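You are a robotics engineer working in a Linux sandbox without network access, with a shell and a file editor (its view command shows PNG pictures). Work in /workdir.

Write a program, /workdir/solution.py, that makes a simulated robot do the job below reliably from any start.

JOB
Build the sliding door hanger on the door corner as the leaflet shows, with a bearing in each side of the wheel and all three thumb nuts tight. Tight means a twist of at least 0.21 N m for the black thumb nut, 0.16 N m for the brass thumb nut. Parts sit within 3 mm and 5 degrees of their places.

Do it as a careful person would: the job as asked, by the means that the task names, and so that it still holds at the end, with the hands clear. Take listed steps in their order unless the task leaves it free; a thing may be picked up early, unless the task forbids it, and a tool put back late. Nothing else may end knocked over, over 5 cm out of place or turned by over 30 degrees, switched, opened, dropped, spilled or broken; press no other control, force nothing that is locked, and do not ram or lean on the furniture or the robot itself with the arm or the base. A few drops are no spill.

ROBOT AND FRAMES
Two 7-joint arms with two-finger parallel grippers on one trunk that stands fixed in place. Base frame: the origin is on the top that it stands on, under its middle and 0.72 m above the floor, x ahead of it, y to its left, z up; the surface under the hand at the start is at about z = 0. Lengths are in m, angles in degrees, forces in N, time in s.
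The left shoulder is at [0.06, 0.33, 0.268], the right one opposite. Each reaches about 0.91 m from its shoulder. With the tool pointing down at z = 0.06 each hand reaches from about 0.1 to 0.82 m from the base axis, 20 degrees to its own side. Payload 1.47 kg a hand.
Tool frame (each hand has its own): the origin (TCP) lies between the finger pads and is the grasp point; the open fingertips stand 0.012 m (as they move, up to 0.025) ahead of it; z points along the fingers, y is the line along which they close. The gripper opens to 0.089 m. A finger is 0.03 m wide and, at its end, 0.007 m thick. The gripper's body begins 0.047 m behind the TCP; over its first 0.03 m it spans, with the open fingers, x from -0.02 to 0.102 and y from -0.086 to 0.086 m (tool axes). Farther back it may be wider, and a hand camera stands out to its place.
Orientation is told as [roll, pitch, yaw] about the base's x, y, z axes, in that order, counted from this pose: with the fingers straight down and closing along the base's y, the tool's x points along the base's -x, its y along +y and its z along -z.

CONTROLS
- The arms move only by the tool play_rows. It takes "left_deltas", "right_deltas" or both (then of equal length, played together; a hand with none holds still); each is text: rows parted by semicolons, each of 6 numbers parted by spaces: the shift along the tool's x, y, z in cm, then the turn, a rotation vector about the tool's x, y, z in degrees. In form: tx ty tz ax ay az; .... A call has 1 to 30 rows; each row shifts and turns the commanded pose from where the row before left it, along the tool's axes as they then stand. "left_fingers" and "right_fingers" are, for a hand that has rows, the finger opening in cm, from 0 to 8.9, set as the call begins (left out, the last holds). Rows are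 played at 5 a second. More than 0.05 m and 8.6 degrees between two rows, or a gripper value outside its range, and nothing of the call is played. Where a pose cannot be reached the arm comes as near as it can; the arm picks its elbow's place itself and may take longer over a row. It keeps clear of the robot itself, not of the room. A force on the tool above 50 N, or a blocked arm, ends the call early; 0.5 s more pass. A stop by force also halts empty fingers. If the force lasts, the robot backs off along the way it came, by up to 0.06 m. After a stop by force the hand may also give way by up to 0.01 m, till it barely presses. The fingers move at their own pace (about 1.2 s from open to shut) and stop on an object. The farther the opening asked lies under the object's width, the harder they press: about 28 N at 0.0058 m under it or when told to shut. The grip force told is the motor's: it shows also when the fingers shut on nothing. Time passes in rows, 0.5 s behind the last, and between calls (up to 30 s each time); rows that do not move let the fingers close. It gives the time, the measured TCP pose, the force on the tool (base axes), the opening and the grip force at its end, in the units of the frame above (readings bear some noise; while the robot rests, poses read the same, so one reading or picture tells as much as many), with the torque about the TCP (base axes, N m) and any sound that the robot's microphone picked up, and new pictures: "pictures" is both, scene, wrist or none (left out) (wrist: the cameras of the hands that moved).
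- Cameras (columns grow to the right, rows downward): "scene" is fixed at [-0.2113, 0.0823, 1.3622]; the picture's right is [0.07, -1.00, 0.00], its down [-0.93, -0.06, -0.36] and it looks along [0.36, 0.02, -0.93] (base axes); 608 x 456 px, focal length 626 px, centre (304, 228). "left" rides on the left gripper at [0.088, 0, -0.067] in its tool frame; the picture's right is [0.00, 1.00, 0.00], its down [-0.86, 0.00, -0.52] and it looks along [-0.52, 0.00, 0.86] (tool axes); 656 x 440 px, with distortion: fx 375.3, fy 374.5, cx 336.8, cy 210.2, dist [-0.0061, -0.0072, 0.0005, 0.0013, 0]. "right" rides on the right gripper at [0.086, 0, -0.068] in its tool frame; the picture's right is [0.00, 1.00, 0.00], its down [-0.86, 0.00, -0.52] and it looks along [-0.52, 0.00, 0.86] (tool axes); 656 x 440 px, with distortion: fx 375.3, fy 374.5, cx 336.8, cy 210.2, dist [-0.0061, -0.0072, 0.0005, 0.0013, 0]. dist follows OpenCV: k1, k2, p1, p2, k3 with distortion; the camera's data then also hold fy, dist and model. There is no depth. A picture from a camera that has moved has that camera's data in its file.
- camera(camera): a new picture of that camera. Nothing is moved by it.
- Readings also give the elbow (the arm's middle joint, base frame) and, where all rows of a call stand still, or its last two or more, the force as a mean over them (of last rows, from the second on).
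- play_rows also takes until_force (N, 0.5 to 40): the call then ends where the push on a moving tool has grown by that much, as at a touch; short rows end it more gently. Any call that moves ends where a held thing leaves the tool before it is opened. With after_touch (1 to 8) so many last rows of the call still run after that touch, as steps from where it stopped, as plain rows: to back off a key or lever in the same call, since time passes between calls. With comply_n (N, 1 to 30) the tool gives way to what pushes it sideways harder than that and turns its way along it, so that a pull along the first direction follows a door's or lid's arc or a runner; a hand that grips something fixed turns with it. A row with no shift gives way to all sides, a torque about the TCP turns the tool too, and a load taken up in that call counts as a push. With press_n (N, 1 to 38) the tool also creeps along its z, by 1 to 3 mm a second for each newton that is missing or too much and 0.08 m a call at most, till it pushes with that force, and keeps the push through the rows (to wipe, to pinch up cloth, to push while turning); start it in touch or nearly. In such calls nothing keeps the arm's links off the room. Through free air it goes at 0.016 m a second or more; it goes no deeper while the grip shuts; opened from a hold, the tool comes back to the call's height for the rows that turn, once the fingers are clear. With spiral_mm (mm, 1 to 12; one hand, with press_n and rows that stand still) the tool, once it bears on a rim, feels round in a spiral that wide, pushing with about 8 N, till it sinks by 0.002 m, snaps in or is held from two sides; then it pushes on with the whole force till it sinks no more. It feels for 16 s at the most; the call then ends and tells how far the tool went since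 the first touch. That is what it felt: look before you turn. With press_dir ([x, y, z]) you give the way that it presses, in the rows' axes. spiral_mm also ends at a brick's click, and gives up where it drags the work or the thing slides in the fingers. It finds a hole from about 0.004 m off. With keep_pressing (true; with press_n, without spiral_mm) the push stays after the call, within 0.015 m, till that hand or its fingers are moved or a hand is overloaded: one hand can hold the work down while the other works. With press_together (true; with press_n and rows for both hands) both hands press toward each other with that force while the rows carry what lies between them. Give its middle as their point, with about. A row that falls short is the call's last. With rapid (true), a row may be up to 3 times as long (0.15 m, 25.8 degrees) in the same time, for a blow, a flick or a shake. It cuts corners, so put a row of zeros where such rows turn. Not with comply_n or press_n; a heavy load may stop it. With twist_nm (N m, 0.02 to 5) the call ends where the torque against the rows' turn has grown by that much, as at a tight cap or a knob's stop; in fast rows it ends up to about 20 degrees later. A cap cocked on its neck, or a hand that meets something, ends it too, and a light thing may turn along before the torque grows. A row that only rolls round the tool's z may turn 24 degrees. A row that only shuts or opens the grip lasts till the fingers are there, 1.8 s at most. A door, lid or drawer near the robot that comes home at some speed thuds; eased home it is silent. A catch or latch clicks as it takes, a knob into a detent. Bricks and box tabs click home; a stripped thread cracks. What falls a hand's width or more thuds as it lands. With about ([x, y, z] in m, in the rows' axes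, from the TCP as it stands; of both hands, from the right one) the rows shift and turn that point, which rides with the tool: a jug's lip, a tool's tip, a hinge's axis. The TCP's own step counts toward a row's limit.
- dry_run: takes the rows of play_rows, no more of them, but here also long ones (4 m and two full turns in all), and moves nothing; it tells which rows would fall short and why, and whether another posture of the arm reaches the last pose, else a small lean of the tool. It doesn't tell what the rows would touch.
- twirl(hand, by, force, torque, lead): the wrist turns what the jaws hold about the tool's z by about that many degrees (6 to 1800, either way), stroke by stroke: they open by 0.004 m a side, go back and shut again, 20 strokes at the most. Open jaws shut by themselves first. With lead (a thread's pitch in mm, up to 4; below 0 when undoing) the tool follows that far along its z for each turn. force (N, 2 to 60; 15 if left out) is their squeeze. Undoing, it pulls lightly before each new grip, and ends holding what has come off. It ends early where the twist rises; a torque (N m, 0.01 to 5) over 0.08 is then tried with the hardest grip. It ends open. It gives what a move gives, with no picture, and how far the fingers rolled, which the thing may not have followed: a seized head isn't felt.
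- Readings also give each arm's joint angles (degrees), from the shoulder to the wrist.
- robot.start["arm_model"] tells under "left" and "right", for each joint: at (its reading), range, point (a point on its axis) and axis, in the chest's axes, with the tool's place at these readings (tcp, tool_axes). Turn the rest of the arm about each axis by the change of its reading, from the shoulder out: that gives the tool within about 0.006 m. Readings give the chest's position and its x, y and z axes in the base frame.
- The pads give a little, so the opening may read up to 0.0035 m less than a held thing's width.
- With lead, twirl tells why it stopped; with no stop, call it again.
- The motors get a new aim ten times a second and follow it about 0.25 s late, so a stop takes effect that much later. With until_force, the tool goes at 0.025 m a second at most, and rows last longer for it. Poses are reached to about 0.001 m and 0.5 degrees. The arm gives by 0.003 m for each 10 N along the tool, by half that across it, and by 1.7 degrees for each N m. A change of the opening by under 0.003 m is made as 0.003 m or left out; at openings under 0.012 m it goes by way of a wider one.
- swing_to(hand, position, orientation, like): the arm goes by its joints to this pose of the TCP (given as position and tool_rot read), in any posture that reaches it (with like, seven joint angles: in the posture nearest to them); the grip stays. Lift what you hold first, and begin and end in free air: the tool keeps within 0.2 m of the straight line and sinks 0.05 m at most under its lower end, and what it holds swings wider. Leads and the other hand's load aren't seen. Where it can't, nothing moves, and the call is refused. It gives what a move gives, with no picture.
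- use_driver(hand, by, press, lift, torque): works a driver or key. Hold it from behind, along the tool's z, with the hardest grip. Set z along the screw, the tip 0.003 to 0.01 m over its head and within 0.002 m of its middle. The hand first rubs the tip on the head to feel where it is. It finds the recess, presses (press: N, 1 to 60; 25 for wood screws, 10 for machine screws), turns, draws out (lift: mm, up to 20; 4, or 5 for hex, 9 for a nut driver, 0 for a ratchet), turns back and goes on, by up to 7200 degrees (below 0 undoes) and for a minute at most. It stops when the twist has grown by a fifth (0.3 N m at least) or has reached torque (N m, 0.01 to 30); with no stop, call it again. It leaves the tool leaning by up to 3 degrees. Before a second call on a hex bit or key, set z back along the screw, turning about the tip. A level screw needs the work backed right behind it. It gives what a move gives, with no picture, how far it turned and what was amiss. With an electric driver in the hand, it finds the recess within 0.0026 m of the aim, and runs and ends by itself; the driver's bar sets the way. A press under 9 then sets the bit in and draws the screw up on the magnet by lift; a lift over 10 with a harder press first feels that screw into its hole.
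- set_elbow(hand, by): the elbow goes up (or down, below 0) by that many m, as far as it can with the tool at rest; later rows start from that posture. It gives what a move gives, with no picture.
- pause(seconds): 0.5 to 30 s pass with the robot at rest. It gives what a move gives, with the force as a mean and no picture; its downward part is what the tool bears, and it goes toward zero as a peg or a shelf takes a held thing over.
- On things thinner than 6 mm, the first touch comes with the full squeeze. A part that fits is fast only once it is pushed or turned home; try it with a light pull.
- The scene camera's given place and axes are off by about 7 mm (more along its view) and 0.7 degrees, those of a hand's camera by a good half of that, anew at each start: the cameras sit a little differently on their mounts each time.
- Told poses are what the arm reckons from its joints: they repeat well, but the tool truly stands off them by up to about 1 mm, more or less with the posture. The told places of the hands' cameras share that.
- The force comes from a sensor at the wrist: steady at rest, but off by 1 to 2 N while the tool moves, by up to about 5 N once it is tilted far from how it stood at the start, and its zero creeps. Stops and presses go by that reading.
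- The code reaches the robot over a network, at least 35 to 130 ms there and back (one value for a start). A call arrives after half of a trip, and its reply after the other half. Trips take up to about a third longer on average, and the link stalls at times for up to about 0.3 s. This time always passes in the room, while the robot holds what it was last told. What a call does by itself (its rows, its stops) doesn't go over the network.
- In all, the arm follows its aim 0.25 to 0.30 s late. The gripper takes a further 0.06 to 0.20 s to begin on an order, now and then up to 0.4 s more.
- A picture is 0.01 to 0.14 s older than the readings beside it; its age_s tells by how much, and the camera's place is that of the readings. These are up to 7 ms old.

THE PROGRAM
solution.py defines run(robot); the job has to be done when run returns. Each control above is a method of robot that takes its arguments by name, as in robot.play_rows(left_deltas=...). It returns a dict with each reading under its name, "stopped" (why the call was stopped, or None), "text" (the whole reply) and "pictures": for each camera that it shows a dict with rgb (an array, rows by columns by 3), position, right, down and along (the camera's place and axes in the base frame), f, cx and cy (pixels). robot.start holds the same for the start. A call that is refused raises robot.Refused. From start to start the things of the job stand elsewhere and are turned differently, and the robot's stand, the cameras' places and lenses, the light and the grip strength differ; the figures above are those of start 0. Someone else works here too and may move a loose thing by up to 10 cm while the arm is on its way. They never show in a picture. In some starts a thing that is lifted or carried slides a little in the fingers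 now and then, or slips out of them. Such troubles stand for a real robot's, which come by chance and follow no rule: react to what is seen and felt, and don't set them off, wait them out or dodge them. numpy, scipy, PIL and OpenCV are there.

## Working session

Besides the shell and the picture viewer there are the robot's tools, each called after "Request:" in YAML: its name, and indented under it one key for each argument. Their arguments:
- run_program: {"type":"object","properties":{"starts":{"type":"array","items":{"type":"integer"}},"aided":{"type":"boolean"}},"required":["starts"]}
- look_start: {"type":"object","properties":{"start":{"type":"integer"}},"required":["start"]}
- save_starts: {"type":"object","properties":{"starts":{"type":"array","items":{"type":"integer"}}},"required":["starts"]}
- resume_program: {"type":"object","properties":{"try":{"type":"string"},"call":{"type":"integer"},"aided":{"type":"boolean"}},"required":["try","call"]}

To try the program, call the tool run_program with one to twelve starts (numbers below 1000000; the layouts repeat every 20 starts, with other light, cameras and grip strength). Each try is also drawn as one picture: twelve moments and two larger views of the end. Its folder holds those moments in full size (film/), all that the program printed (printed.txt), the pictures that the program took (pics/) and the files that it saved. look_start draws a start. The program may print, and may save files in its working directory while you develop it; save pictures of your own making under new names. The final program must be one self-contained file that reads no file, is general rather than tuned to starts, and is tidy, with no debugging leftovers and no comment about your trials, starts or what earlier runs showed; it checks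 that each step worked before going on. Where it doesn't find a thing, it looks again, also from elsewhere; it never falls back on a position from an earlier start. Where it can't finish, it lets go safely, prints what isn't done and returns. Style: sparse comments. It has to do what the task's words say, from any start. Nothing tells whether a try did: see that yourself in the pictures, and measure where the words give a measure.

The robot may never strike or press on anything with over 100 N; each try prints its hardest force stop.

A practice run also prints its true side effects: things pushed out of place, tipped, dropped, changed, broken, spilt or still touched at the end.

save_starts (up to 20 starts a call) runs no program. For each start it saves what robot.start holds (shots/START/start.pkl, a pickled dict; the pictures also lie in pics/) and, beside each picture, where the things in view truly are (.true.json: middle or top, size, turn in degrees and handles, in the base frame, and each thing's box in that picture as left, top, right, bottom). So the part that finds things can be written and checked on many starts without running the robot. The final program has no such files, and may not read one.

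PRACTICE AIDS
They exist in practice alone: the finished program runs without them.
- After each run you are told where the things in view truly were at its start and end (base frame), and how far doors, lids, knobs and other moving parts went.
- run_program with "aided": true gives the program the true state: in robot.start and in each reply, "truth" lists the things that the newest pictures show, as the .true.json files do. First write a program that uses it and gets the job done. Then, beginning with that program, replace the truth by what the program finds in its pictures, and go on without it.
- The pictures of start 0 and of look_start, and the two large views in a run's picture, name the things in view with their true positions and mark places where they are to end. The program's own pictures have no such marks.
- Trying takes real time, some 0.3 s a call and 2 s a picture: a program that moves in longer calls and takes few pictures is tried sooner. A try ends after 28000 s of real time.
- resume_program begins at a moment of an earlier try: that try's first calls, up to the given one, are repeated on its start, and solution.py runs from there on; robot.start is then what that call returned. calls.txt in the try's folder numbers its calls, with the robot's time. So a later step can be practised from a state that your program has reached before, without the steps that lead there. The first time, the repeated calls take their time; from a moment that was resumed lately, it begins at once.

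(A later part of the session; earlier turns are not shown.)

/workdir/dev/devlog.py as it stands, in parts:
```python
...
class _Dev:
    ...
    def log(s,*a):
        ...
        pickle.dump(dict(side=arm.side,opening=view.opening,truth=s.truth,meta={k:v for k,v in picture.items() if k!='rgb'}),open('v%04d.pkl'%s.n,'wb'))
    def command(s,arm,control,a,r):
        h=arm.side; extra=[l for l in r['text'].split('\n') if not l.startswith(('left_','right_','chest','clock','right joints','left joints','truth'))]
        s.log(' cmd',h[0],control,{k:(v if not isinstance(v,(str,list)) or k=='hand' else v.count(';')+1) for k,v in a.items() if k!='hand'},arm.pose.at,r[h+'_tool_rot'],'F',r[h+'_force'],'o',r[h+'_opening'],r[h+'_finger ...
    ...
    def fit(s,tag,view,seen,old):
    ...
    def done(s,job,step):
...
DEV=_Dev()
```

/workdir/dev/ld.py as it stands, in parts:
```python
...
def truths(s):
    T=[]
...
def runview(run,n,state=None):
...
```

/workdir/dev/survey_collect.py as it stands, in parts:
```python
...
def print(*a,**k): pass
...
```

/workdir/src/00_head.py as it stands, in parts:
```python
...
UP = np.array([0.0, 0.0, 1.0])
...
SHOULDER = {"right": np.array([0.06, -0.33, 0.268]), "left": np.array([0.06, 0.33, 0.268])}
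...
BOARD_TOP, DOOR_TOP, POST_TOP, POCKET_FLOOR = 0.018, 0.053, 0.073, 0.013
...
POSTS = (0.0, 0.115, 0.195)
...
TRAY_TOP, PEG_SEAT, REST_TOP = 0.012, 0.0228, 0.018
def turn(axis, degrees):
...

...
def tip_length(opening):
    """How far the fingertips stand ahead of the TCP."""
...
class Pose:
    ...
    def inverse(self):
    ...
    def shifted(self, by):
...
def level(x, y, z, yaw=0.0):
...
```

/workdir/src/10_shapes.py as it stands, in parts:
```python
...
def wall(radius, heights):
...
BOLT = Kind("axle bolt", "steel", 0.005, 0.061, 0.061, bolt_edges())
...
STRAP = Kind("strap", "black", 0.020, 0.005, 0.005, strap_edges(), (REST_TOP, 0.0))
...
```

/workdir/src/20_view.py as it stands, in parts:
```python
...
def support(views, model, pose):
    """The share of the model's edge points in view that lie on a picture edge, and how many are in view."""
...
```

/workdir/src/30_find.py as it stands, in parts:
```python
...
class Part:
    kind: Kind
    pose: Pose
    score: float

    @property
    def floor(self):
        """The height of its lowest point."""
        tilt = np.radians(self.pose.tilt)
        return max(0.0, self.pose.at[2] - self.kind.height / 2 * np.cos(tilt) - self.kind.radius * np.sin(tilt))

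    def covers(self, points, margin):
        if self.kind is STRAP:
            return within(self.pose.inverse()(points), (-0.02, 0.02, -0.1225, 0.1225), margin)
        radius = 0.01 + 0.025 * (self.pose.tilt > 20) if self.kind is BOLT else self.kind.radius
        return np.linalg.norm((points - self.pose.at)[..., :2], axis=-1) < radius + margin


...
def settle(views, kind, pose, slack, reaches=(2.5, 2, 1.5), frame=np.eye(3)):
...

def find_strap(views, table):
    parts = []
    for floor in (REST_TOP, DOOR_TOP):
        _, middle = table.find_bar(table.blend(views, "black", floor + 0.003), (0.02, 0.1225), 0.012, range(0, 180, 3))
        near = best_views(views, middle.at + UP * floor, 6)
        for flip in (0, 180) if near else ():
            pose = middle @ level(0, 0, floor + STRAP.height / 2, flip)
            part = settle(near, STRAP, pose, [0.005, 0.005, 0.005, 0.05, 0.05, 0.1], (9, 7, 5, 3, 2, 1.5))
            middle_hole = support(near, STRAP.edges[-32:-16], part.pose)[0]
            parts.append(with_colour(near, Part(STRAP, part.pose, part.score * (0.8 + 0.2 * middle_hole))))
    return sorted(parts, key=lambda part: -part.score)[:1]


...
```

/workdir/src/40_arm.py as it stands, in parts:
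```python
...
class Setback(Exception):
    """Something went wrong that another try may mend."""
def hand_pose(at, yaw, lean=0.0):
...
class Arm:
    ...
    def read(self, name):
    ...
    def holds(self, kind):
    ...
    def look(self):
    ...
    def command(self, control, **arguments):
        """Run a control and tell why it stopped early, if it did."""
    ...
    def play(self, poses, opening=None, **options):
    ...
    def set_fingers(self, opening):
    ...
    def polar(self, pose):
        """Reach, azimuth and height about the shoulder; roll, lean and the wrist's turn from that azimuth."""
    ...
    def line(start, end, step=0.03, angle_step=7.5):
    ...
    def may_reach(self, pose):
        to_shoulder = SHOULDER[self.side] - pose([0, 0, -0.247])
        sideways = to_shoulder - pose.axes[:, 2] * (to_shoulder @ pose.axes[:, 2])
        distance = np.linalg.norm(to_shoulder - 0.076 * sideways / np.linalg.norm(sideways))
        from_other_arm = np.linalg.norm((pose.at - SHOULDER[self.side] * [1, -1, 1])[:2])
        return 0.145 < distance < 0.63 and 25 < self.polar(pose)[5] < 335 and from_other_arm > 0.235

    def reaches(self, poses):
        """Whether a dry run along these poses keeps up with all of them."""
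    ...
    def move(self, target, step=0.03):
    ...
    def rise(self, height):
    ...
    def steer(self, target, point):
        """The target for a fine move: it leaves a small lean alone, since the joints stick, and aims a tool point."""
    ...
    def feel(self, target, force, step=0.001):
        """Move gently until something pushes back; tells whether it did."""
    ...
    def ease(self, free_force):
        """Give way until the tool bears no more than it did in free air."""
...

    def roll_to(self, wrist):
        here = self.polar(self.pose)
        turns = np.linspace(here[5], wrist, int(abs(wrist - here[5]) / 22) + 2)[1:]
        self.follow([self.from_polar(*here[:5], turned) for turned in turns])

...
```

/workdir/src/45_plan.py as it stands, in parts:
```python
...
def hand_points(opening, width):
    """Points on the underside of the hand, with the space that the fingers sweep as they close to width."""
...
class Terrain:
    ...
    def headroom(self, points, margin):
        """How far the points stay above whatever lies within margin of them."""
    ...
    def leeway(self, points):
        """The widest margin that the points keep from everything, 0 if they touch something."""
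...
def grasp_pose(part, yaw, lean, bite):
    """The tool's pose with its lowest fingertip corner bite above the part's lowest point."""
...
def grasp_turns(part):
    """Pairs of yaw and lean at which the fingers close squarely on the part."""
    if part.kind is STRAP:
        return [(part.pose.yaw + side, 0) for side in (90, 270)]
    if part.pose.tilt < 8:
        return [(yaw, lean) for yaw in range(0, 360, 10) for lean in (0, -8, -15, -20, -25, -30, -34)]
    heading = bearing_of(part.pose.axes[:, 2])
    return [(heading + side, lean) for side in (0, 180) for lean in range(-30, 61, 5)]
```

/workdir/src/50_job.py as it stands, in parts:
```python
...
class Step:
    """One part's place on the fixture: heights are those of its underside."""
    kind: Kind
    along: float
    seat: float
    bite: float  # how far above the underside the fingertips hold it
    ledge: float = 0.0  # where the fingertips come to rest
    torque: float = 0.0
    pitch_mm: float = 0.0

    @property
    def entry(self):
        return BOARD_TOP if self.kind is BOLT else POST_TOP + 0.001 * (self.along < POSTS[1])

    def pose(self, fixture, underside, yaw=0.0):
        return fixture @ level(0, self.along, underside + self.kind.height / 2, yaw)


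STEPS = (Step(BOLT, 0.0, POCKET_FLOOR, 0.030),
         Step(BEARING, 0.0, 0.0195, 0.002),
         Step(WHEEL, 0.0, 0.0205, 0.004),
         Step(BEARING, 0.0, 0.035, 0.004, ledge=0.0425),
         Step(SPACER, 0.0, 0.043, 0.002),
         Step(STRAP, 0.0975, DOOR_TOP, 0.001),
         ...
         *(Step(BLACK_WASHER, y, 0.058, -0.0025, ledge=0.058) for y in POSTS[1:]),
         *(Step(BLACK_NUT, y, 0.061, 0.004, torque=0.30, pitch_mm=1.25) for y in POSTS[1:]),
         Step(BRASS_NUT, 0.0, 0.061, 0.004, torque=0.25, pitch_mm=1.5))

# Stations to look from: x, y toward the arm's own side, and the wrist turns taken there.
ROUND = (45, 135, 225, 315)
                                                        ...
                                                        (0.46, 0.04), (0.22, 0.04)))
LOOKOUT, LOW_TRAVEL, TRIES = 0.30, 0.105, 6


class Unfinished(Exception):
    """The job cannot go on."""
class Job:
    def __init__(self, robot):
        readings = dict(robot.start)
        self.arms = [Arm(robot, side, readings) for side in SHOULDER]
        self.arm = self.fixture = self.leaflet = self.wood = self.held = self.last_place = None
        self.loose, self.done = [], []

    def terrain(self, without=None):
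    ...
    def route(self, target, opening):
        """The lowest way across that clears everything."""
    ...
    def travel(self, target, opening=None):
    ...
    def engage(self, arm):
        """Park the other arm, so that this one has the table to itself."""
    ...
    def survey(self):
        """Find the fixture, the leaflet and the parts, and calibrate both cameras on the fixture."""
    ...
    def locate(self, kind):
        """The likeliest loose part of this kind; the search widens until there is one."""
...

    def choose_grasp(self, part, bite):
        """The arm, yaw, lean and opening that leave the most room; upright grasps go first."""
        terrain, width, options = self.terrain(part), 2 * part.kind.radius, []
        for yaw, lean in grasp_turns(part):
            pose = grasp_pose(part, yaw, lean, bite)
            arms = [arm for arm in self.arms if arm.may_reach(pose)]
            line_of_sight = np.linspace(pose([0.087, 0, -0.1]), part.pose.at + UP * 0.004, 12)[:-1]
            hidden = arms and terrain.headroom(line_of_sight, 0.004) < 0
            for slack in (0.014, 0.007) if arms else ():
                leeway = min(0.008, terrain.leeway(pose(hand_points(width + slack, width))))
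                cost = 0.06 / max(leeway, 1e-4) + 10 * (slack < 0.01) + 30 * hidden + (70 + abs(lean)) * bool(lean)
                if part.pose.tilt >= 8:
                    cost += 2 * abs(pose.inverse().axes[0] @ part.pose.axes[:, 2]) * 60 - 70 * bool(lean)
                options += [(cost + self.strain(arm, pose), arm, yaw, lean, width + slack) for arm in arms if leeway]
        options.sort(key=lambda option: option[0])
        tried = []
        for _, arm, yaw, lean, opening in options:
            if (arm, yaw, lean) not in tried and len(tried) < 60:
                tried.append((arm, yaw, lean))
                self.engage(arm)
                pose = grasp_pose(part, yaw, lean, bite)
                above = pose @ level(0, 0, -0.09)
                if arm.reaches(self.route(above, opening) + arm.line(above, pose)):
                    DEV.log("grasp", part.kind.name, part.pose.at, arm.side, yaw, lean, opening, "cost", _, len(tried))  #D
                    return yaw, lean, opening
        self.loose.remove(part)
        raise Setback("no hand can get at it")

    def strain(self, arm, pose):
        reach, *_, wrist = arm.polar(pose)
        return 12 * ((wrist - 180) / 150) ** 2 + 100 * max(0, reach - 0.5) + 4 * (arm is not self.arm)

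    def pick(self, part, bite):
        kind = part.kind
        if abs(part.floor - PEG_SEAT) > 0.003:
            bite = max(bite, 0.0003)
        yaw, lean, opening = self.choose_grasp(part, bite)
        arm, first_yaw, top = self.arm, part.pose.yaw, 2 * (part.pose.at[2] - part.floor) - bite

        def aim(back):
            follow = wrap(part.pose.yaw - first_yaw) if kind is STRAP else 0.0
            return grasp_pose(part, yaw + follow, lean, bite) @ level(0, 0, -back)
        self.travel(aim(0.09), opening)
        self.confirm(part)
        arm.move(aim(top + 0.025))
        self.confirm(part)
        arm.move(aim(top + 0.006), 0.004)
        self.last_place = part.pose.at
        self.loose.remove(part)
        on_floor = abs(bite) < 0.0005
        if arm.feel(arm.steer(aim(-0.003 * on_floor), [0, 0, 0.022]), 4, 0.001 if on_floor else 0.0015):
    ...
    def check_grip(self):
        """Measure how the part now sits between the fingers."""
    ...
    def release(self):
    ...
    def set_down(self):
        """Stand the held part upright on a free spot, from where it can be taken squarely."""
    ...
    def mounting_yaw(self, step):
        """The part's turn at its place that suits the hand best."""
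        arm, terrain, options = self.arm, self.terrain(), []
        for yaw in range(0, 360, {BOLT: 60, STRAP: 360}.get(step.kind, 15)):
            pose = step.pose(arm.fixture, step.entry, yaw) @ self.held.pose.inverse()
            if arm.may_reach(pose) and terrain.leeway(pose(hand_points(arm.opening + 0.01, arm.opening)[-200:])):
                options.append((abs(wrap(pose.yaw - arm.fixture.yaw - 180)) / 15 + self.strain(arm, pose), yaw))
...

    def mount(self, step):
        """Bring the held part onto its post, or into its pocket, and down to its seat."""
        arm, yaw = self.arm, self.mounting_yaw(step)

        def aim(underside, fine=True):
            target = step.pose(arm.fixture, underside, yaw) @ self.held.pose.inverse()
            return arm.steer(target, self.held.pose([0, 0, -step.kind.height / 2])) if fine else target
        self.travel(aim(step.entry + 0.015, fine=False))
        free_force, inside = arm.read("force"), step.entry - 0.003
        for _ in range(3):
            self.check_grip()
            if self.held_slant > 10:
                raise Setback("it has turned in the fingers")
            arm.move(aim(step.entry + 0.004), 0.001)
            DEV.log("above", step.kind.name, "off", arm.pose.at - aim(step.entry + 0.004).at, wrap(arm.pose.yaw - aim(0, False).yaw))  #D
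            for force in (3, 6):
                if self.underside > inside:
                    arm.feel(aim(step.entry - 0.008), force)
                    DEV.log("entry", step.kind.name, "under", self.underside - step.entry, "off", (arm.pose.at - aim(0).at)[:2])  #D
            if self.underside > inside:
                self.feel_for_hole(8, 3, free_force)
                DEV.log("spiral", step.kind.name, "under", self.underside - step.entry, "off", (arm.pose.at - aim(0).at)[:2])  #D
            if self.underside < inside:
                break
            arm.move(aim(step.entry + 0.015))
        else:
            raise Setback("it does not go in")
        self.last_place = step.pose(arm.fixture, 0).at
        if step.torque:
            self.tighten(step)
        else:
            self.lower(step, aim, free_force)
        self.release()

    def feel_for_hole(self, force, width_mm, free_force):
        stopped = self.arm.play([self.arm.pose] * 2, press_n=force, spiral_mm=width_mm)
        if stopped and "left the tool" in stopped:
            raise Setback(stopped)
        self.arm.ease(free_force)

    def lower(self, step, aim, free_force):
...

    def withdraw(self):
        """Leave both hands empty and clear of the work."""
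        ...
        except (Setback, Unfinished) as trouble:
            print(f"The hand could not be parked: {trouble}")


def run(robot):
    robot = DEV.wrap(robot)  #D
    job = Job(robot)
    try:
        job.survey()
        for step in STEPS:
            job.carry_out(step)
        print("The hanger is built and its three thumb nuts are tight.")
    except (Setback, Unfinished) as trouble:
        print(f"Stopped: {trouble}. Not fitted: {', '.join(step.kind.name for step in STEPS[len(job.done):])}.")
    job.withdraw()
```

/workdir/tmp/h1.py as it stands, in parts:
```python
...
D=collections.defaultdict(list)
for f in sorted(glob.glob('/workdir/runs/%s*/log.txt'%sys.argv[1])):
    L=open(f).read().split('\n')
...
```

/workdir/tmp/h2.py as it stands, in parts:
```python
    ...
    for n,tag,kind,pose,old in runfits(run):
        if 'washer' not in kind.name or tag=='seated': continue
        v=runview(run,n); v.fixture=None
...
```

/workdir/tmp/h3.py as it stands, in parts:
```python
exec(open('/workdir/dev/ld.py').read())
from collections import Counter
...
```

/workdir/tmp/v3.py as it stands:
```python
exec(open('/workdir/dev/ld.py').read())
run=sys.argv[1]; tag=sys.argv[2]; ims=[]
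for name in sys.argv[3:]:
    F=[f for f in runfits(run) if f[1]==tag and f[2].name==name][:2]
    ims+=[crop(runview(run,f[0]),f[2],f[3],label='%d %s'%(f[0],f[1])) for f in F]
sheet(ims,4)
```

```bash
cd /workdir && grep -v ' cmd .*deltas.: 2,' runs/017_start103/log.txt | cut -c1-330 | sed 's/ j \[[^]]*\]//'
```

```text
2 0 DONE 9 None real 651
2 0 start T [-0.1300 0.0000 0.0000] F [0.0000 0.9000 -0.2000] wrist 22.3 o 0.0412
3 663  cmd r twirl {'by': 800, 'lead': 1.25, 'torque': 0.15} [0.3986 0.0391 0.0885] [0.8, -0.4, -122.8] F [0.2, 0.8, 0.0] o 0.0412 0.1000 STOP fingers rolled: 233.0 | strokes: 4 | stopped: the twist at the wrist rose to the torque asked for
3 663 twirled T [-0.1300 0.0300 -0.0100] F [0.2000 0.8000 0.0000] wrist 189.7 o 0.0412
4 664  cmd r play_rows {'right_deltas': 3} [0.3985 0.0392 0.0881] [0.8, -0.3, -82.5] F [0.2, 0.3, -0.2] o 0.0412 0.1000  
5 665  cmd r play_rows {'right_deltas': 3} [0.3988 0.0394 0.0906] [0.4, -0.3, -82.6] F [0.0, 0.5, 0.1] o 0.0412 0.0000  
5 665 free T [-0.0900 0.0000 -0.0100] F [0.0000 0.5000 0.1000] wrist 229.9 o 0.0412
6 667 shut T [-0.0800 -0.0200 -0.0200] F [0.0000 0.9000 0.1000] wrist 229.9 o 0.0281
7 670  cmd r play_rows {'right_deltas': 29, 'twist_nm': 0.2} [0.3989 0.0393 0.0906] [0.1, -0.1, -93.4] F [-0.1, 1.1, 0.0] o 0.0267 26.6 STOP stopped in row 8 (right hand): the torque grew by the amount asked; the commanded pose is now the measured one
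7 670 rolled stopped in row 8 (right hand): the torque grew by the amount asked; the commanded pose is now the measured one T [-0.1200 0.0200 -0.0900] F [-0.1000 1.1 0.0000] wrist 219.1 o 0.0267
8 670  cmd r pause {'seconds': 0.5} [0.3989 0.0393 0.0906] [0.1, -0.1, -93.3] F [-0.1, 1.1, 0.1] o 0.0267 26.9  
8 670 paused T [-0.1400 0.0000 -0.0500] F [-0.1000 1.1 0.1000] wrist 219.2 o 0.0267
10 674 regrip T [-0.1500 0.0100 0.0100] F [-0.3000 0.8000 0.2000] wrist 219.5 o 0.0267
11 675  cmd r play_rows {'right_deltas': 29, 'twist_nm': 0.26} [0.3989 0.0395 0.0905] [0.1, -0.1, -97.1] F [0.7, 1.3, -0.5] o 0.0273 27.2 STOP stopped in row 4 (right hand): the torque grew by the amount asked; the commanded pose is now the measured one
11 675 rolled stopped in row 4 (right hand): the torque grew by the amount asked; the commanded pose is now the measured one T [-0.1200 -0.0100 -0.0800] F [0.7000 1.3 -0.5000] wrist 215.4 o 0.0273
12 676  cmd r pause {'seconds': 0.5} [0.3989 0.0395 0.0905] [0.1, -0.1, -97.0] F [0.0, 0.8, -0.4] o 0.0273 27.2  
12 676 paused T [-0.1600 -0.0900 0.0100] F [0.0000 0.8000 -0.4000] wrist 215.5 o 0.0273
14 679 regrip T [-0.1100 0.0400 -0.0400] F [0.6000 0.7000 -0.5000] wrist 215.5 o 0.0273
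15 680  cmd r play_rows {'right_deltas': 2} [0.3990 0.0396 0.0905] [0.1, -0.1, -100.1] F [0.2, 0.8, -0.1] o 0.0273 26.7  
15 680 step T [-0.0600 0.0100 0.2500] F [0.2000 0.8000 -0.1000] wrist 212.4 o 0.0273
16 681  cmd r play_rows {'right_deltas': 2} [0.3990 0.0396 0.0904] [0.1, -0.1, -104.0] F [-0.1, 0.9, -0.2] o 0.0273 27.5  
16 681 step T [-0.1400 -0.0100 0.2900] F [-0.1000 0.9000 -0.2000] wrist 208.5 o 0.0273
17 682  cmd r play_rows {'right_deltas': 2} [0.3991 0.0398 0.0904] [0.1, -0.1, -108.0] F [1.1, 1.0, -0.1] o 0.0275 26.5  
17 682 step T [-0.1100 0.0400 0.2900] F [1.1 1.0 -0.1000] wrist 204.5 o 0.0275
18 683  cmd r play_rows {'right_deltas': 2} [0.3992 0.0398 0.0904] [0.2, -0.1, -112.1] F [0.1, 0.5, 0.0] o 0.0275 26.9  
18 683 step T [-0.0800 0.0200 0.2200] F [0.1000 0.5000 0.0000] wrist 200.4 o 0.0275
19 684  cmd r play_rows {'right_deltas': 2} [0.3992 0.0398 0.0903] [0.2, -0.2, -116.5] F [-0.3, 0.7, -0.1] o 0.0281 26.7  
19 684 step T [-0.1000 -0.0400 0.2300] F [-0.3000 0.7000 -0.1000] wrist 196.0 o 0.0281
20 685  cmd r play_rows {'right_deltas': 2} [0.3993 0.0399 0.0903] [0.2, -0.2, -120.3] F [0.5, 0.6, -0.4] o 0.0281 27.6  
20 685 step T [-0.1100 0.0000 0.1400] F [0.5000 0.6000 -0.4000] wrist 192.2 o 0.0281
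21 686  cmd r play_rows {'right_deltas': 2} [0.3993 0.0398 0.0902] [0.2, -0.1, -124.4] F [1.2, 1.6, 0.1] o 0.0275 27.1  
21 686 step T [-0.1500 -0.0300 0.1100] F [1.2 1.6 0.1000] wrist 188.1 o 0.0275
22 687  cmd r play_rows {'right_deltas': 2} [0.3993 0.0396 0.0902] [0.1, -0.2, -128.7] F [-0.1, 0.7, -0.3] o 0.0275 26.7  
22 687 step T [-0.1000 -0.0400 0.0300] F [-0.1000 0.7000 -0.3000] wrist 183.8 o 0.0275
23 688  cmd r play_rows {'right_deltas': 2} [0.3993 0.0397 0.0901] [0.1, -0.2, -132.5] F [0.6, 0.7, 0.1] o 0.0273 26.9  
23 688 step T [-0.1300 -0.0300 0.1600] F [0.6000 0.7000 0.1000] wrist 180.0 o 0.0273
24 689  cmd r play_rows {'right_deltas': 2} [0.3993 0.0397 0.0901] [0.2, -0.2, -136.0] F [0.3, 0.5, 0.1] o 0.0273 27.0  
24 689 step T [-0.1100 -0.0400 0.2900] F [0.3000 0.5000 0.1000] wrist 176.5 o 0.0273
```

```bash
cd /workdir && cat > tmp/s1.py <<'E'
exec(open('/workdir/dev/ld.py').read())
src=open('/workdir/src/50_job.py').read(); exec(src[:src.index('# Stations')])
from collections import defaultdict
P=defaultdict(list);N=defaultdict(list)
prev={1:0,2:1,3:2,4:3,5:4,6:5,7:5,8:7,9:7,10:8,11:6}
def test(v,step):
    e=step.pose(v.fixture,step.seat,0)
    if step.kind is BOLT: e=step.pose(v.fixture,step.seat,0)
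    s=settle([v],step.kind,e,[0.0005,0.0005,0.002,0,0,0],(5,3,2,1.5))
    return '%.2f/%+.1f'%(s.score,(s.pose.at-e.at)[2]*1e3)
for run in sorted(glob.glob('/workdir/runs/%s*'%sys.argv[1])):
    L=open(run+'/log.txt').read().split('\n'); run=run.split('/')[-1]; V={}
    for a,b in zip(L,L[1:]):
        if ' seated ' in a and ' DONE ' in b: V[int(b.split()[3])-1]=int(a.split()[0])
    for i,n in V.items():
        P[i].append(test(runview(run,n),STEPS[i]))
    for i,j in prev.items():
        if j in V: N[i].append(test(runview(run,V[j]),STEPS[i]))
for i in range(12): print(STEPS[i].kind.name[:12].ljust(12),*P[i],'|',*N[i])
E
python tmp/s1.py 016; python - <<'E'
import pickle
for n in (297,318,340):
    try: print([(t['name'],t['centre'],t['yaw']) for t in pickle.load(open('/workdir/runs/016_start103/v%04d.pkl'%n,'rb'))['truth'] if 'nut' in t['name']])
    except Exception as e: print(e)
E
```

```text
axle bolt    0.60/+1.5 0.62/-1.6 0.60/-1.9 0.60/+0.4 0.59/+0.0 0.55/+1.7 |
bearing      0.67/+0.9 0.66/+0.7 0.61/+1.0 0.65/+0.5 0.69/+0.2 0.65/+0.4 | 0.24/+0.4 0.29/-0.7 0.26/-0.0 0.25/+0.3 0.29/+0.2 0.26/+0.3
wheel        0.71/-0.5 0.69/-0.1 0.67/-0.7 0.65/-1.1 0.65/-0.4 0.64/-0.6 | 0.13/-0.2 0.11/-0.3 0.11/+0.1 0.12/-1.2 0.14/+1.6 0.07/-0.8
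bearing      0.70/+0.7 0.72/+0.4 0.64/+0.6 0.69/+0.3 0.69/+0.0 0.69/+0.5 | 0.27/+0.4 0.25/-0.1 0.24/+0.3 0.31/+1.3 0.35/+1.1 0.30/-0.1
spacer       0.64/+0.0 0.61/+0.1 0.56/+0.6 0.59/-0.7 0.64/-0.4 0.56/-0.3 | 0.44/+1.2 0.45/+1.3 0.39/+1.6 0.49/+2.3 0.46/+0.8 0.44/+1.6
strap        0.73/-0.2 0.68/+0.1 0.72/-0.5 0.72/+0.0 0.67/-0.5 | 0.19/-1.2 0.18/-0.9 0.18/-0.1 0.14/-1.2 0.19/+0.0 0.19/-2.1
brass washer 0.65/+1.0 0.71/+1.2 0.75/+0.4 0.63/-0.0 0.69/+0.4 | 0.16/-1.7 0.15/-1.1 0.20/-1.2 0.22/-0.1 0.24/-0.9
black washer 0.39/+0.3 0.57/+1.4 0.50/+0.8 0.54/+1.0 0.43/+0.2 | 0.19/-2.1 0.20/-0.5 0.22/-1.4 0.26/-0.9 0.24/-0.7
black washer 0.38/+0.4 0.50/+0.9 0.50/+1.5 0.42/+1.6 0.22/+1.5 | 0.15/-0.5 0.22/-1.6 0.14/-0.3 0.18/-0.2 0.20/-1.1
black thumb  0.58/-0.2 0.50/-1.1 0.64/-0.6 0.60/+0.1 0.51/+0.1 | 0.32/-0.3 0.36/-0.8 0.29/-1.1 0.30/-0.2 0.35/-1.1
black thumb  0.52/-0.1 0.60/+0.8 0.61/-0.7 0.62/-0.1 0.49/+0.6 | 0.29/-0.8 0.34/-1.0 0.32/-0.1 0.31/-1.2 0.34/-2.0
brass thumb  0.73/+0.7 0.73/+0.8 0.77/+0.9 0.72/+0.4 | 0.28/-0.9 0.32/-0.6 0.29/-1.3 0.34/-2.2 0.34/-1.1
[('black thumb nut', [0.4, 0.04, 0.067], -149.0), ('brass thumb nut', [0.365, 0.46, 0.006], 43.0)]
[Errno 2] No such file or directory: '/workdir/runs/016_start103/v0318.pkl'
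[('black thumb nut', [0.4, 0.04, 0.067], -149.0), ('black thumb nut', [0.4, 0.12, 0.067], 132.0), ('brass thumb nut', [0.4, -0.075, 0.067], 21.0)]
```

```bash
cd /workdir && cat > tmp/s2.py <<'E'
src=open('/workdir/tmp/s1.py').read()
src=src.replace("    return '%.2f/%+.1f'%(s.score,(s.pose.at-e.at)[2]*1e3)","""    k=step.kind; M=k.edges
    if k not in (BOLT,STRAP):
        M=M[np.hypot(M[:,0],M[:,1])>0.7*k.radius]
        if k.rim>0.005: M=np.vstack([M,wall(k.radius,np.linspace(k.height/2-k.rim+0.001,k.height/2-0.001,6))])
    return '%.2f'%support([v],M,s.pose)[0]""")
exec(src)
E
python tmp/s2.py 016; python tmp/v3.py 016_start101 seated 'black washer' spacer 'black thumb nut'
```

```text
axle bolt    0.60 0.62 0.60 0.60 0.59 0.55 |
bearing      0.55 0.58 0.53 0.55 0.61 0.52 | 0.18 0.23 0.19 0.22 0.23 0.18
wheel        0.66 0.68 0.60 0.65 0.66 0.65 | 0.04 0.03 0.01 0.02 0.04 0.01
bearing      0.57 0.59 0.57 0.56 0.60 0.56 | 0.19 0.28 0.28 0.31 0.38 0.26
spacer       0.62 0.59 0.60 0.58 0.62 0.52 | 0.41 0.44 0.35 0.42 0.42 0.43
strap        0.73 0.68 0.72 0.72 0.67 | 0.19 0.18 0.18 0.14 0.19 0.19
brass washer 0.66 0.74 0.76 0.63 0.73 | 0.05 0.04 0.07 0.08 0.10
black washer 0.47 0.61 0.54 0.51 0.51 | 0.01 0.01 0.05 0.11 0.08
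black washer 0.45 0.55 0.53 0.42 0.22 | 0.02 0.05 0.03 0.09 0.05
black thumb  0.60 0.50 0.64 0.61 0.51 | 0.20 0.25 0.18 0.28 0.24
black thumb  0.53 0.55 0.63 0.63 0.44 | 0.20 0.22 0.18 0.22 0.29
brass thumb  0.66 0.73 0.74 0.68 | 0.19 0.18 0.17 0.21 0.19
```

View /workdir/tmp/a.png

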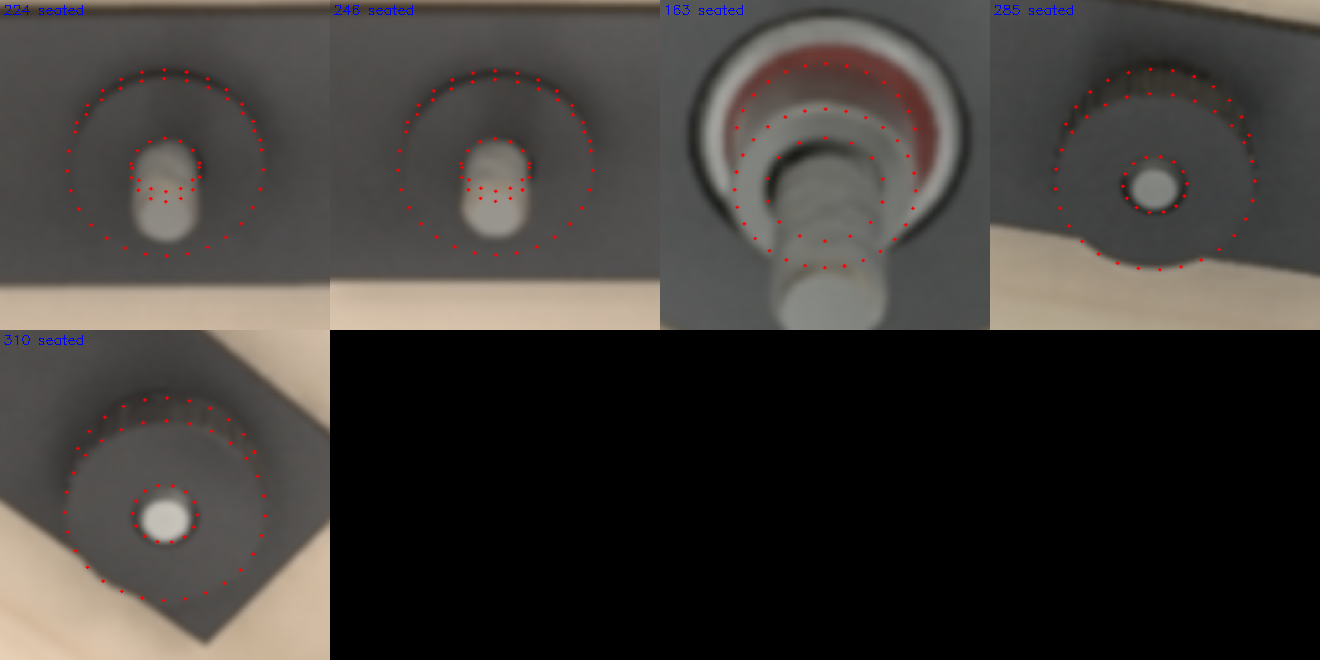

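```bash
cd /workdir && cat > tmp/p1.py <<'E'
exec(open('/workdir/dev/ld.py').read())
for s in range(100,120):
    E,f,L=pickle.load(open('/workdir/tmp/cal%d.pkl'%s,'rb')); f=Pose(*f)
    r=lambda p:[round(float(np.linalg.norm((np.array(p)-SHOULDER[h])[:2])),2) for h in('right','left')]
    T=truths(s); st=[t for t in T if t['name']=='hanger strap'][0]
    print(s,f.at[:2],round(f.yaw),'post0',r(f([0,0,0])),'post2',r(f([0,.195,0])),'strap',st['centre'][:2],st['yaw'],r(st['centre']))
E
python tmp/p1.py
```

```text
100 [0.4  0.03] 0 post0 [0.49, 0.46] post2 [0.65, 0.36] strap [0.238, 0.22] -87.0 [0.58, 0.21]
101 [ 0.4  -0.08] 0 post0 [0.42, 0.53] post2 [0.56, 0.4] strap [0.217, 0.048] -94.0 [0.41, 0.32]
102 [0.3  0.02] 0 post0 [0.43, 0.39] post2 [0.6, 0.26] strap [0.128, 0.083] -94.0 [0.42, 0.26]
103 [ 0.4  -0.08] 0 post0 [0.42, 0.53] post2 [0.56, 0.4] strap [0.271, -0.064] -81.0 [0.34, 0.45]
104 [ 0.4  -0.07] 0 post0 [0.43, 0.53] post2 [0.56, 0.4] strap [0.219, 0.078] -58.0 [0.44, 0.3]
105 [ 0.4  -0.17] 0 post0 [0.38, 0.61] post2 [0.49, 0.46] strap [0.231, -0.055] -97.0 [0.32, 0.42]
106 [ 0.35 -0.12] 0 post0 [0.36, 0.54] post2 [0.49, 0.39] strap [0.164, -0.066] -67.0 [0.28, 0.41]
107 [0.4  0.03] 0 post0 [0.49, 0.46] post2 [0.65, 0.36] strap [0.251, 0.164] -83.0 [0.53, 0.25]
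108 [ 0.4  -0.07] 0 post0 [0.43, 0.53] post2 [0.56, 0.4] strap [0.221, -0.008] -74.0 [0.36, 0.37]
109 [ 0.35 -0.12] 0 post0 [0.36, 0.54] post2 [0.49, 0.39] strap [0.213, -0.064] -83.0 [0.31, 0.42]
110 [ 0.35 -0.23] 0 post0 [0.31, 0.63] post2 [0.42, 0.46] strap [0.203, -0.192] -86.0 [0.2, 0.54]
111 [ 0.35 -0.07] 0 post0 [0.39, 0.5] post2 [0.54, 0.36] strap [0.196, 0.125] -81.0 [0.47, 0.25]
112 [ 0.3  -0.02] 0 post0 [0.39, 0.43] post2 [0.56, 0.29] strap [0.111, 0.068] -97.0 [0.4, 0.27]
113 [ 0.35 -0.12] 0 post0 [0.36, 0.54] post2 [0.49, 0.39] strap [0.219, -0.068] -93.0 [0.31, 0.43]
114 [ 0.3  -0.12] 0 post0 [0.32, 0.51] post2 [0.47, 0.35] strap [0.166, 0.012] -97.0 [0.36, 0.34]
115 [ 0.35 -0.12] 0 post0 [0.36, 0.54] post2 [0.49, 0.39] strap [0.168, 0.019] -79.0 [0.37, 0.33]
116 [ 0.3  -0.12] 0 post0 [0.32, 0.51] post2 [0.47, 0.35] strap [0.136, -0.001] -90.0 [0.34, 0.34]
117 [ 0.4  -0.17] 0 post0 [0.37, 0.61] post2 [0.49, 0.46] strap [0.273, -0.158] -85.0 [0.27, 0.53]
118 [ 0.35 -0.23] 0 post0 [0.31, 0.63] post2 [0.42, 0.46] strap [0.176, -0.211] -82.0 [0.17, 0.55]
119 [ 0.4  -0.07] 0 post0 [0.43, 0.53] post2 [0.56, 0.4] strap [0.223, 0.028] -87.0 [0.39, 0.34]
```

```bash
cd /workdir && grep -h -A3 'held strap' runs/016_start103/log.txt | cut -c1-150 | head -8; python - <<'E'
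p='src/50_job.py'; s=open(p).read()
def rep(a,b,n=1):
    global s
    assert s.count(a)>=1,a
    s=s.replace(a,b)
rep('''    torque: float = 0.0
    pitch_mm: float = 0.0
''','''    tight: float = 0.0
    pitch_mm: float = 0.0
''')
rep('''    def pose(self, fixture, underside, yaw=0.0):
''','''    @property
    def yaws(self):
        return range(0, 360, {BOLT: 60, STRAP: 360}.get(self.kind, 15))

    def pose(self, fixture, underside, yaw=0.0):
''')
rep("torque=0.30, pitch","tight=0.21, pitch"); rep("torque=0.25, pitch","tight=0.16, pitch")
rep('''LOOKOUT, LOW_TRAVEL, TRIES = 0.30, 0.105, 6
''','''LOOKOUT, LOW_TRAVEL, TRIES = 0.30, 0.105, 9
PECKS = 0.00035 * np.array([(0, 0), (-2, 0), (2, 0), (-1, 2), (-1, -2), (1, 2), (1, -2), (-4, 0), (4, 0)])
''')
rep('''        self.loose, self.done = [], []
''','''        self.loose, self.done, self.at_post = [], [], False
''')
a=s.index('    def choose_grasp('); b=s.index('    def strain(')
s=s[:a]+'''    def grasps(self, part, step, bite):
        """Cost, arm, yaw, lean and opening of each grasp that fits; roomy and upright ones cost least."""
        terrain, width = self.terrain(part), 2 * part.kind.radius
        for yaw, lean in grasp_turns(part):
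            pose = grasp_pose(part, yaw, lean, bite)
            arms = [arm for arm in self.arms if arm.may_reach(pose)]
            if not arms:
                continue
            line_of_sight = np.linspace(pose([0.087, 0, -0.1]), part.pose.at + UP * 0.004, 12)[:-1]
            cost = 30 * (terrain.headroom(line_of_sight, 0.004) < 0)
            if part.pose.tilt < 8:
                cost += (70 + abs(lean)) * bool(lean)
            else:
                cost += abs(lean) + 120 * abs(pose.axes[:, 0] @ part.pose.axes[:, 2])
            rooms = [(0.06 / min(0.008, leeway) + extra, width + slack) for slack, extra in ((0.014, 0), (0.007, 10))
                     if (leeway := terrain.leeway(pose(hand_points(width + slack, width))))]
            for arm in arms if rooms else ():
                mounts = any(arm.may_reach(step.pose(self.fixture, step.entry, turned) @ part.pose.inverse() @ pose)
                             for turned in step.yaws)
                yield cost + min(rooms)[0] + self.strain(arm, pose) + 100 * (not mounts), arm, yaw, lean, min(rooms)[1]

    def choose_grasp(self, part, step, bite):
        options, misses = list(self.grasps(part, step, bite)), dict.fromkeys(self.arms, 0)
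        while options and sum(misses.values()) < 80:
            option = min(options, key=lambda option: option[0] + 20 * (misses[option[1]] // 5))
            options.remove(option)
            _, arm, yaw, lean, opening = option
            self.engage(arm)
            pose = grasp_pose(part, yaw, lean, bite)
            above = pose @ level(0, 0, -0.09)
            if arm.reaches(self.route(above, opening) + arm.line(above, pose)):
                DEV.log("grasp", part.kind.name, part.pose.at, arm.side, yaw, lean, opening, "cost", _, list(misses.values()))  #D
                return yaw, lean, opening
            misses[arm] += 1
        self.loose.remove(part)
        raise Setback("no hand can get at it")

'''+s[b:]
rep('''        return 12 * ((wrist - 180) / 150) ** 2 + 100 * max(0, reach - 0.5) + 4 * (arm is not self.arm)

    def pick(self, part, bite):
        kind = part.kind
        if abs(part.floor - PEG_SEAT) > 0.003:
            bite = max(bite, 0.0003)
        yaw, lean, opening = self.choose_grasp(part, bite)
''','''        crowding = max(0, 0.26 - arm.from_other_shoulder(pose))
        return 12 * ((wrist - 180) / 150) ** 2 + 100 * max(0, reach - 0.5) + 600 * crowding + 4 * (arm is not self.arm)

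    def pick(self, part, step):
        kind = part.kind
        bite = step.bite if abs(part.floor - PEG_SEAT) < 0.003 else max(step.bite, 0.0003)
        yaw, lean, opening = self.choose_grasp(part, step, bite)
''')
rep('''    @property
    def held_slant(self):
        return self.held.pose.tilt
''','''    @property
    def is_askew(self):
        """Whether the held part sits too slanted in the fingers to be mounted."""
        return self.held.pose.tilt > (26 if self.held.kind is STRAP else 7)
''')
rep("for yaw in range(0, 360, {BOLT: 60, STRAP: 360}.get(step.kind, 15)):","for yaw in step.yaws:")
a=s.index('    def mount('); b=s.index('    def withdraw(')
s=s[:a]+'''    def mount(self, step):
        """Bring the held part onto its post, or into its pocket, and down to its seat."""
        arm, yaw, aside = self.arm, self.mounting_yaw(step), np.zeros(3)

        def aim(underside, fine=True):
            target = step.pose(arm.fixture, underside, yaw).shifted(aside) @ self.held.pose.inverse()
            return arm.steer(target, self.held.pose([0, 0, -step.kind.height / 2])) if fine else target

        def is_in():
            return self.underside < step.entry - (0.002 if step.tight else 0.003)
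        self.travel(aim(step.entry + 0.015, fine=False))
        free_force, self.at_post = arm.read("force"), True
        for number, peck in enumerate(np.tile(PECKS, (3, 1))):
            if number % len(PECKS) == 0:
                arm.rise(aim(step.entry + 0.013).at[2])
                self.check_grip()
                if self.is_askew:
                    raise Setback("it has turned in the fingers")
            arm.rise(aim(step.entry + 0.003).at[2])
            aside = turn("z", arm.pose.yaw) @ np.r_[peck, 0] * -1
            arm.move(aim(step.entry + 0.003), 0.001)
            for force in (3, 5):
                if not is_in():
                    arm.feel(aim(step.entry - 0.007), force, 0.0008)
                    DEV.log("entry", step.kind.name, number, "under", self.underside - step.entry, "off", (arm.pose.at - aim(0).at)[:2])  #D
            if not is_in() and (step.kind is BOLT or number == 2 * len(PECKS) - 1):
                self.feel_for_hole(8, 3, free_force)
                DEV.log("spiral", step.kind.name, "under", self.underside - step.entry, "off", (arm.pose.at - aim(0).at)[:2])  #D
            if is_in():
                break
        else:
            raise Setback("it does not go in")
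        self.last_place = step.pose(arm.fixture, 0).at
        if step.tight:
            self.tighten(step)
        else:
            self.lower(step, aim, free_force)
        self.release()

    def feel_for_hole(self, force, width_mm, free_force):
        arm = self.arm
        stopped = arm.play([arm.pose] * 2, press_n=force, spiral_mm=width_mm, press_dir=list(-arm.pose.axes[2]))
        if stopped and "left the tool" in stopped:
            raise Setback(stopped)
        arm.ease(free_force)

    def lower(self, step, aim, free_force):
        arm = self.arm
        fingertips = arm.pose.at[2] - tip_length(arm.opening)
        goal = max(step.seat, step.ledge - (fingertips - self.underside))
        if self.underside > goal + 0.014:
            arm.feel(aim(goal + 0.01), 5, 0.003)
        for force in (4, 7, 10, 14):
            if self.underside > goal + 0.0008:
                arm.feel(aim(goal - 0.001 - 0.0004 * force), force)
            DEV.log("lower", step.kind.name, "short", self.underside - goal, "off", (arm.pose.at - aim(0).at)[:2])  #D
            if force > 4 and self.underside > goal + 0.0018:
                self.feel_for_hole(force + 2, 1.5, free_force)
            if self.underside < goal + 0.0018:
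                return arm.ease(free_force)
        raise Setback("it sticks above its seat")

    def over_post(self, step, fingertips, yaw):
        post = min(POSTS, key=lambda along: abs(along - step.along))
        return hand_pose(self.arm.fixture([0, post, fingertips + tip_length(2 * step.kind.radius)]), yaw)

    def tighten(self, step):
        """Run the nut down in short bouts, setting the hand back on it between them, until it proves tight."""
        arm, self.held = self.arm, None
        for bout in range(1, 9):
            stopped = arm.command("twirl", hand=arm.side, by=800, lead=step.pitch_mm, torque=0.15)
            DEV.log("twirl", step.kind.name, "off", arm.pose.at - self.over_post(step, step.seat + step.bite, 0).at, stopped)  #D
            if stopped and "twist" not in stopped:
                raise Setback(stopped)
            if stopped:
                arm.roll_to(240)
            to_go = 0 if stopped else max(0.0, 0.007 - 0.0022 * step.pitch_mm * bout)
            arm.move(self.over_post(step, step.seat + step.bite + to_go, arm.pose.yaw), 0.001)
            if stopped and self.twist(step) > 1.05 * step.tight:
                return
        raise Setback("it does not get tight")

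    def twist(self, step):
        """Turn the nut on with the hardest grip, and tell the greatest steady twist that it withstands."""
        arm, opening = self.arm, self.arm.opening
        free, greatest = arm.mean_twist(), 0.0
        arm.set_fingers(0)
        if not arm.holds(step.kind):
            raise Setback("the fingers did not close on it")
        for _ in range(30):
            arm.play([arm.pose @ level(0, 0, 0, 2.5)])
            if arm.read("torque")[2] - free > step.tight:
                greatest = max(greatest, arm.mean_twist() - free)
                DEV.log("twist", step.kind.name, _, greatest, free)  #D
            if greatest > step.tight + 0.045:
                break
        arm.set_fingers(opening)
        return greatest

    def mend(self, step):
        """Press down a part that was left short of its seat, or go on tightening a nut."""
        arm, kind, self.at_post = self.arm, step.kind, False
        if kind is BOLT:
            return
        opening, height = (2 * kind.radius + 0.014, step.bite + 0.003) if step.tight else (0.014, kind.height - 0.001)
        self.travel(self.over_post(step, POST_TOP + 0.02, 180), opening)
        arm.feel(self.over_post(step, step.seat + height, 180), 6, 0.002)
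        if step.tight:
            arm.set_fingers(2 * kind.radius - 0.008)
            if not arm.holds(kind):
                raise Setback("it is not on its post")
            self.tighten(step)
        self.release()

    def is_seated(self, step):
        """Look whether the part sits at its place, from other sides too if need be."""
        arm = self.arm
        expected = step.pose(arm.fixture, step.seat)
        for side in (None, 180, 240, 130):
            if side:
                self.travel(hand_pose(expected.at * [1, 1, 0] + UP * 0.135, side), 0.06)
            view = arm.look()
            seen = on_post(view, step.kind, expected)
            DEV.fit("seated", view, seen, Part(step.kind, expected, 0))  #D
            if seen.score > (0.3 if step.seat > DOOR_TOP else 0.42) and abs(seen.pose.at[2] - expected.at[2]) < 0.0025:
                return True
        return False

    def back_off(self):
        """Lift clear after a setback, and put down whatever is still held."""
        arm = self.arm
        if self.held is not None and not arm.holds(self.held.kind):
            self.last_place, self.held = arm.pose.at * [1, 1, 0], None
        if self.held is None and arm.read("finger_force") > 8:
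            arm.set_fingers(arm.opening + 0.012)
        arm.rise(0.135)
        if self.held is not None:
            self.set_down()
            self.at_post = False

    def carry_out(self, step):
        for _ in range(TRIES):
            try:
                self.back_off()
                if self.at_post:
                    self.mend(step)
                else:
                    self.pick(self.locate(step.kind), step)
                    if self.is_askew:
                        continue
                    self.mount(step)
                if not self.is_seated(step):
                    raise Setback("it is not seen at its place")
                self.last_place, self.at_post = None, False
                self.done.append(step)
                DEV.done(self, step)  #D
                return
            except Setback as setback:
                print(f"{step.kind.name}: {setback}")
                DEV.log("SETBACK", step.kind.name, setback)  #D
        raise Unfinished(f"the {step.kind.name} could not be fitted")

'''+s[b:]
rep('''            print(f"The hand could not be parked: {trouble}")

''','''            print(f"The hand could not be parked: {trouble}")

    def build(self):
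        try:
            if self.wood is None:
                self.survey()
            for step in STEPS[len(self.done):]:
                self.carry_out(step)
            print("The hanger is built and its three thumb nuts are tight.")
        except (Setback, Unfinished) as trouble:
            print(f"Stopped: {trouble}. Not fitted: {', '.join(step.kind.name for step in STEPS[len(self.done):])}.")
        self.withdraw()

''')
a=s.index('    job = Job(robot)')
s=s[:a]+'    Job(robot).build()\n'
rep("        self.travel(aim(0.09), opening)","        self.travel(aim(0.09), opening)")
open(p,'w').write(s)

p='src/40_arm.py'; s=open(p).read()
rep('''        from_other_arm = np.linalg.norm((pose.at - SHOULDER[self.side] * [1, -1, 1])[:2])
        return 0.145 < distance < 0.63 and 25 < self.polar(pose)[5] < 335 and from_other_arm > 0.235
''','''        return 0.145 < distance < 0.63 and 25 < self.polar(pose)[5] < 335 and self.from_other_shoulder(pose) > 0.19

    def from_other_shoulder(self, pose):
        return np.linalg.norm((pose.at - SHOULDER[self.side] * [1, -1, 1])[:2])
''')
rep('''    def roll_to(self, wrist):''','''    def mean_twist(self):
        twists = []
        for _ in range(6):
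            self.command("pause", seconds=0.5)
            twists.append(self.read("torque")[2])
        return np.mean(twists)

    def roll_to(self, wrist):''')
open(p,'w').write(s)

p='src/45_plan.py'; s=open(p).read()
rep("        return [(part.pose.yaw + side, 0) for side in (90, 270)]","        return [(part.pose.yaw + side, lean) for side in (90, 270) for lean in (0, -8, 8, -13, 13, -18, 18, -23, 23)]")
open(p,'w').write(s)

p='src/30_find.py'; s=open(p).read()
rep('''def find_strap(''','''def on_post(view, kind, expected):
    """The part at its place, scored by its outer rims alone, since the post would pass for its bore."""
    pose, rims = fit([view], kind.edges, expected, [0.0005, 0.0005, 0.002, 0, 0, 0], (5, 3, 2, 1.5)), kind.edges
    if kind not in (BOLT, STRAP):
        rims = rims[np.hypot(rims[:, 0], rims[:, 1]) > 0.7 * kind.radius]
    return Part(kind, pose, support([view], rims, pose)[0])


def find_strap(''')
open(p,'w').write(s)
E
sed -i "s/if 'washer' not in kind.name or tag=='seated'/if 'washer' not in kind.name or tag=='seated'/" tmp/h2.py
sed -i "s/    def command(s,arm,control,a,r):/    def command(s,arm,control,a,r):\n        if control=='pause': return/" dev/devlog.py
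python dev/build.py; sed -i "s/grep -h 'SETBACK\\\\|spiral '/grep -h 'SETBACK\\\\|spiral \\\\|entry .* [1-9][0-9]* under'/" dev/sum.sh; cat dev/sum.sh
```

```text
190 317 held strap v190 score 0.75 moved [0.6, -0.2, -0.1] tilt 0.0 err [-1.  -0.9  0. ] tilt 0 dyaw 0.1
191 319  cmd r play_rows {'right_deltas': 7} [0.3990 0.0205 0.1127] [0.1, -0.1, -89.9] F [-0.4, 0.8, -4.0] o 0.0400 23.5 j [32, 12, 14, 122, -4, 46, -
192 319 held strap v192 score 0.74 moved [0.2, -0.0, -0.1] tilt 0.1 err [-1.4 -0.5  0.2] tilt 0 dyaw 0.1
193 322  cmd r play_rows {'right_deltas': 12} [0.3982 0.0207 0.1020] [0.1, -0.1, -89.9] F [0.0, 0.7, -3.8] o 0.0400 23.8 j [32, 14, 14, 123, -5, 44, -
193 322 above strap off [-0.0002 -0.0003 0.0002] 0.0819
194 326  cmd r play_rows {'right_deltas': 13, 'until_force': 3} [0.3980 0.0202 0.0899] [0.0, -0.1, -90.4] F [0.4, 0.7, -3.5] o 0.0400 24.1 j [32, 15, 
1517 lines
#!/bin/bash
# sum.sh runprefix : one block per start
for d in /workdir/runs/$1*; do echo "== $(basename $d) $(grep DONE $d/log.txt | tail -1)"; grep -h 'SETBACK\|spiral \|entry .* [1-9][0-9]* under' $d/log.txt | grep -v ' cmd ' | cut -c1-${2:-130}; done
```

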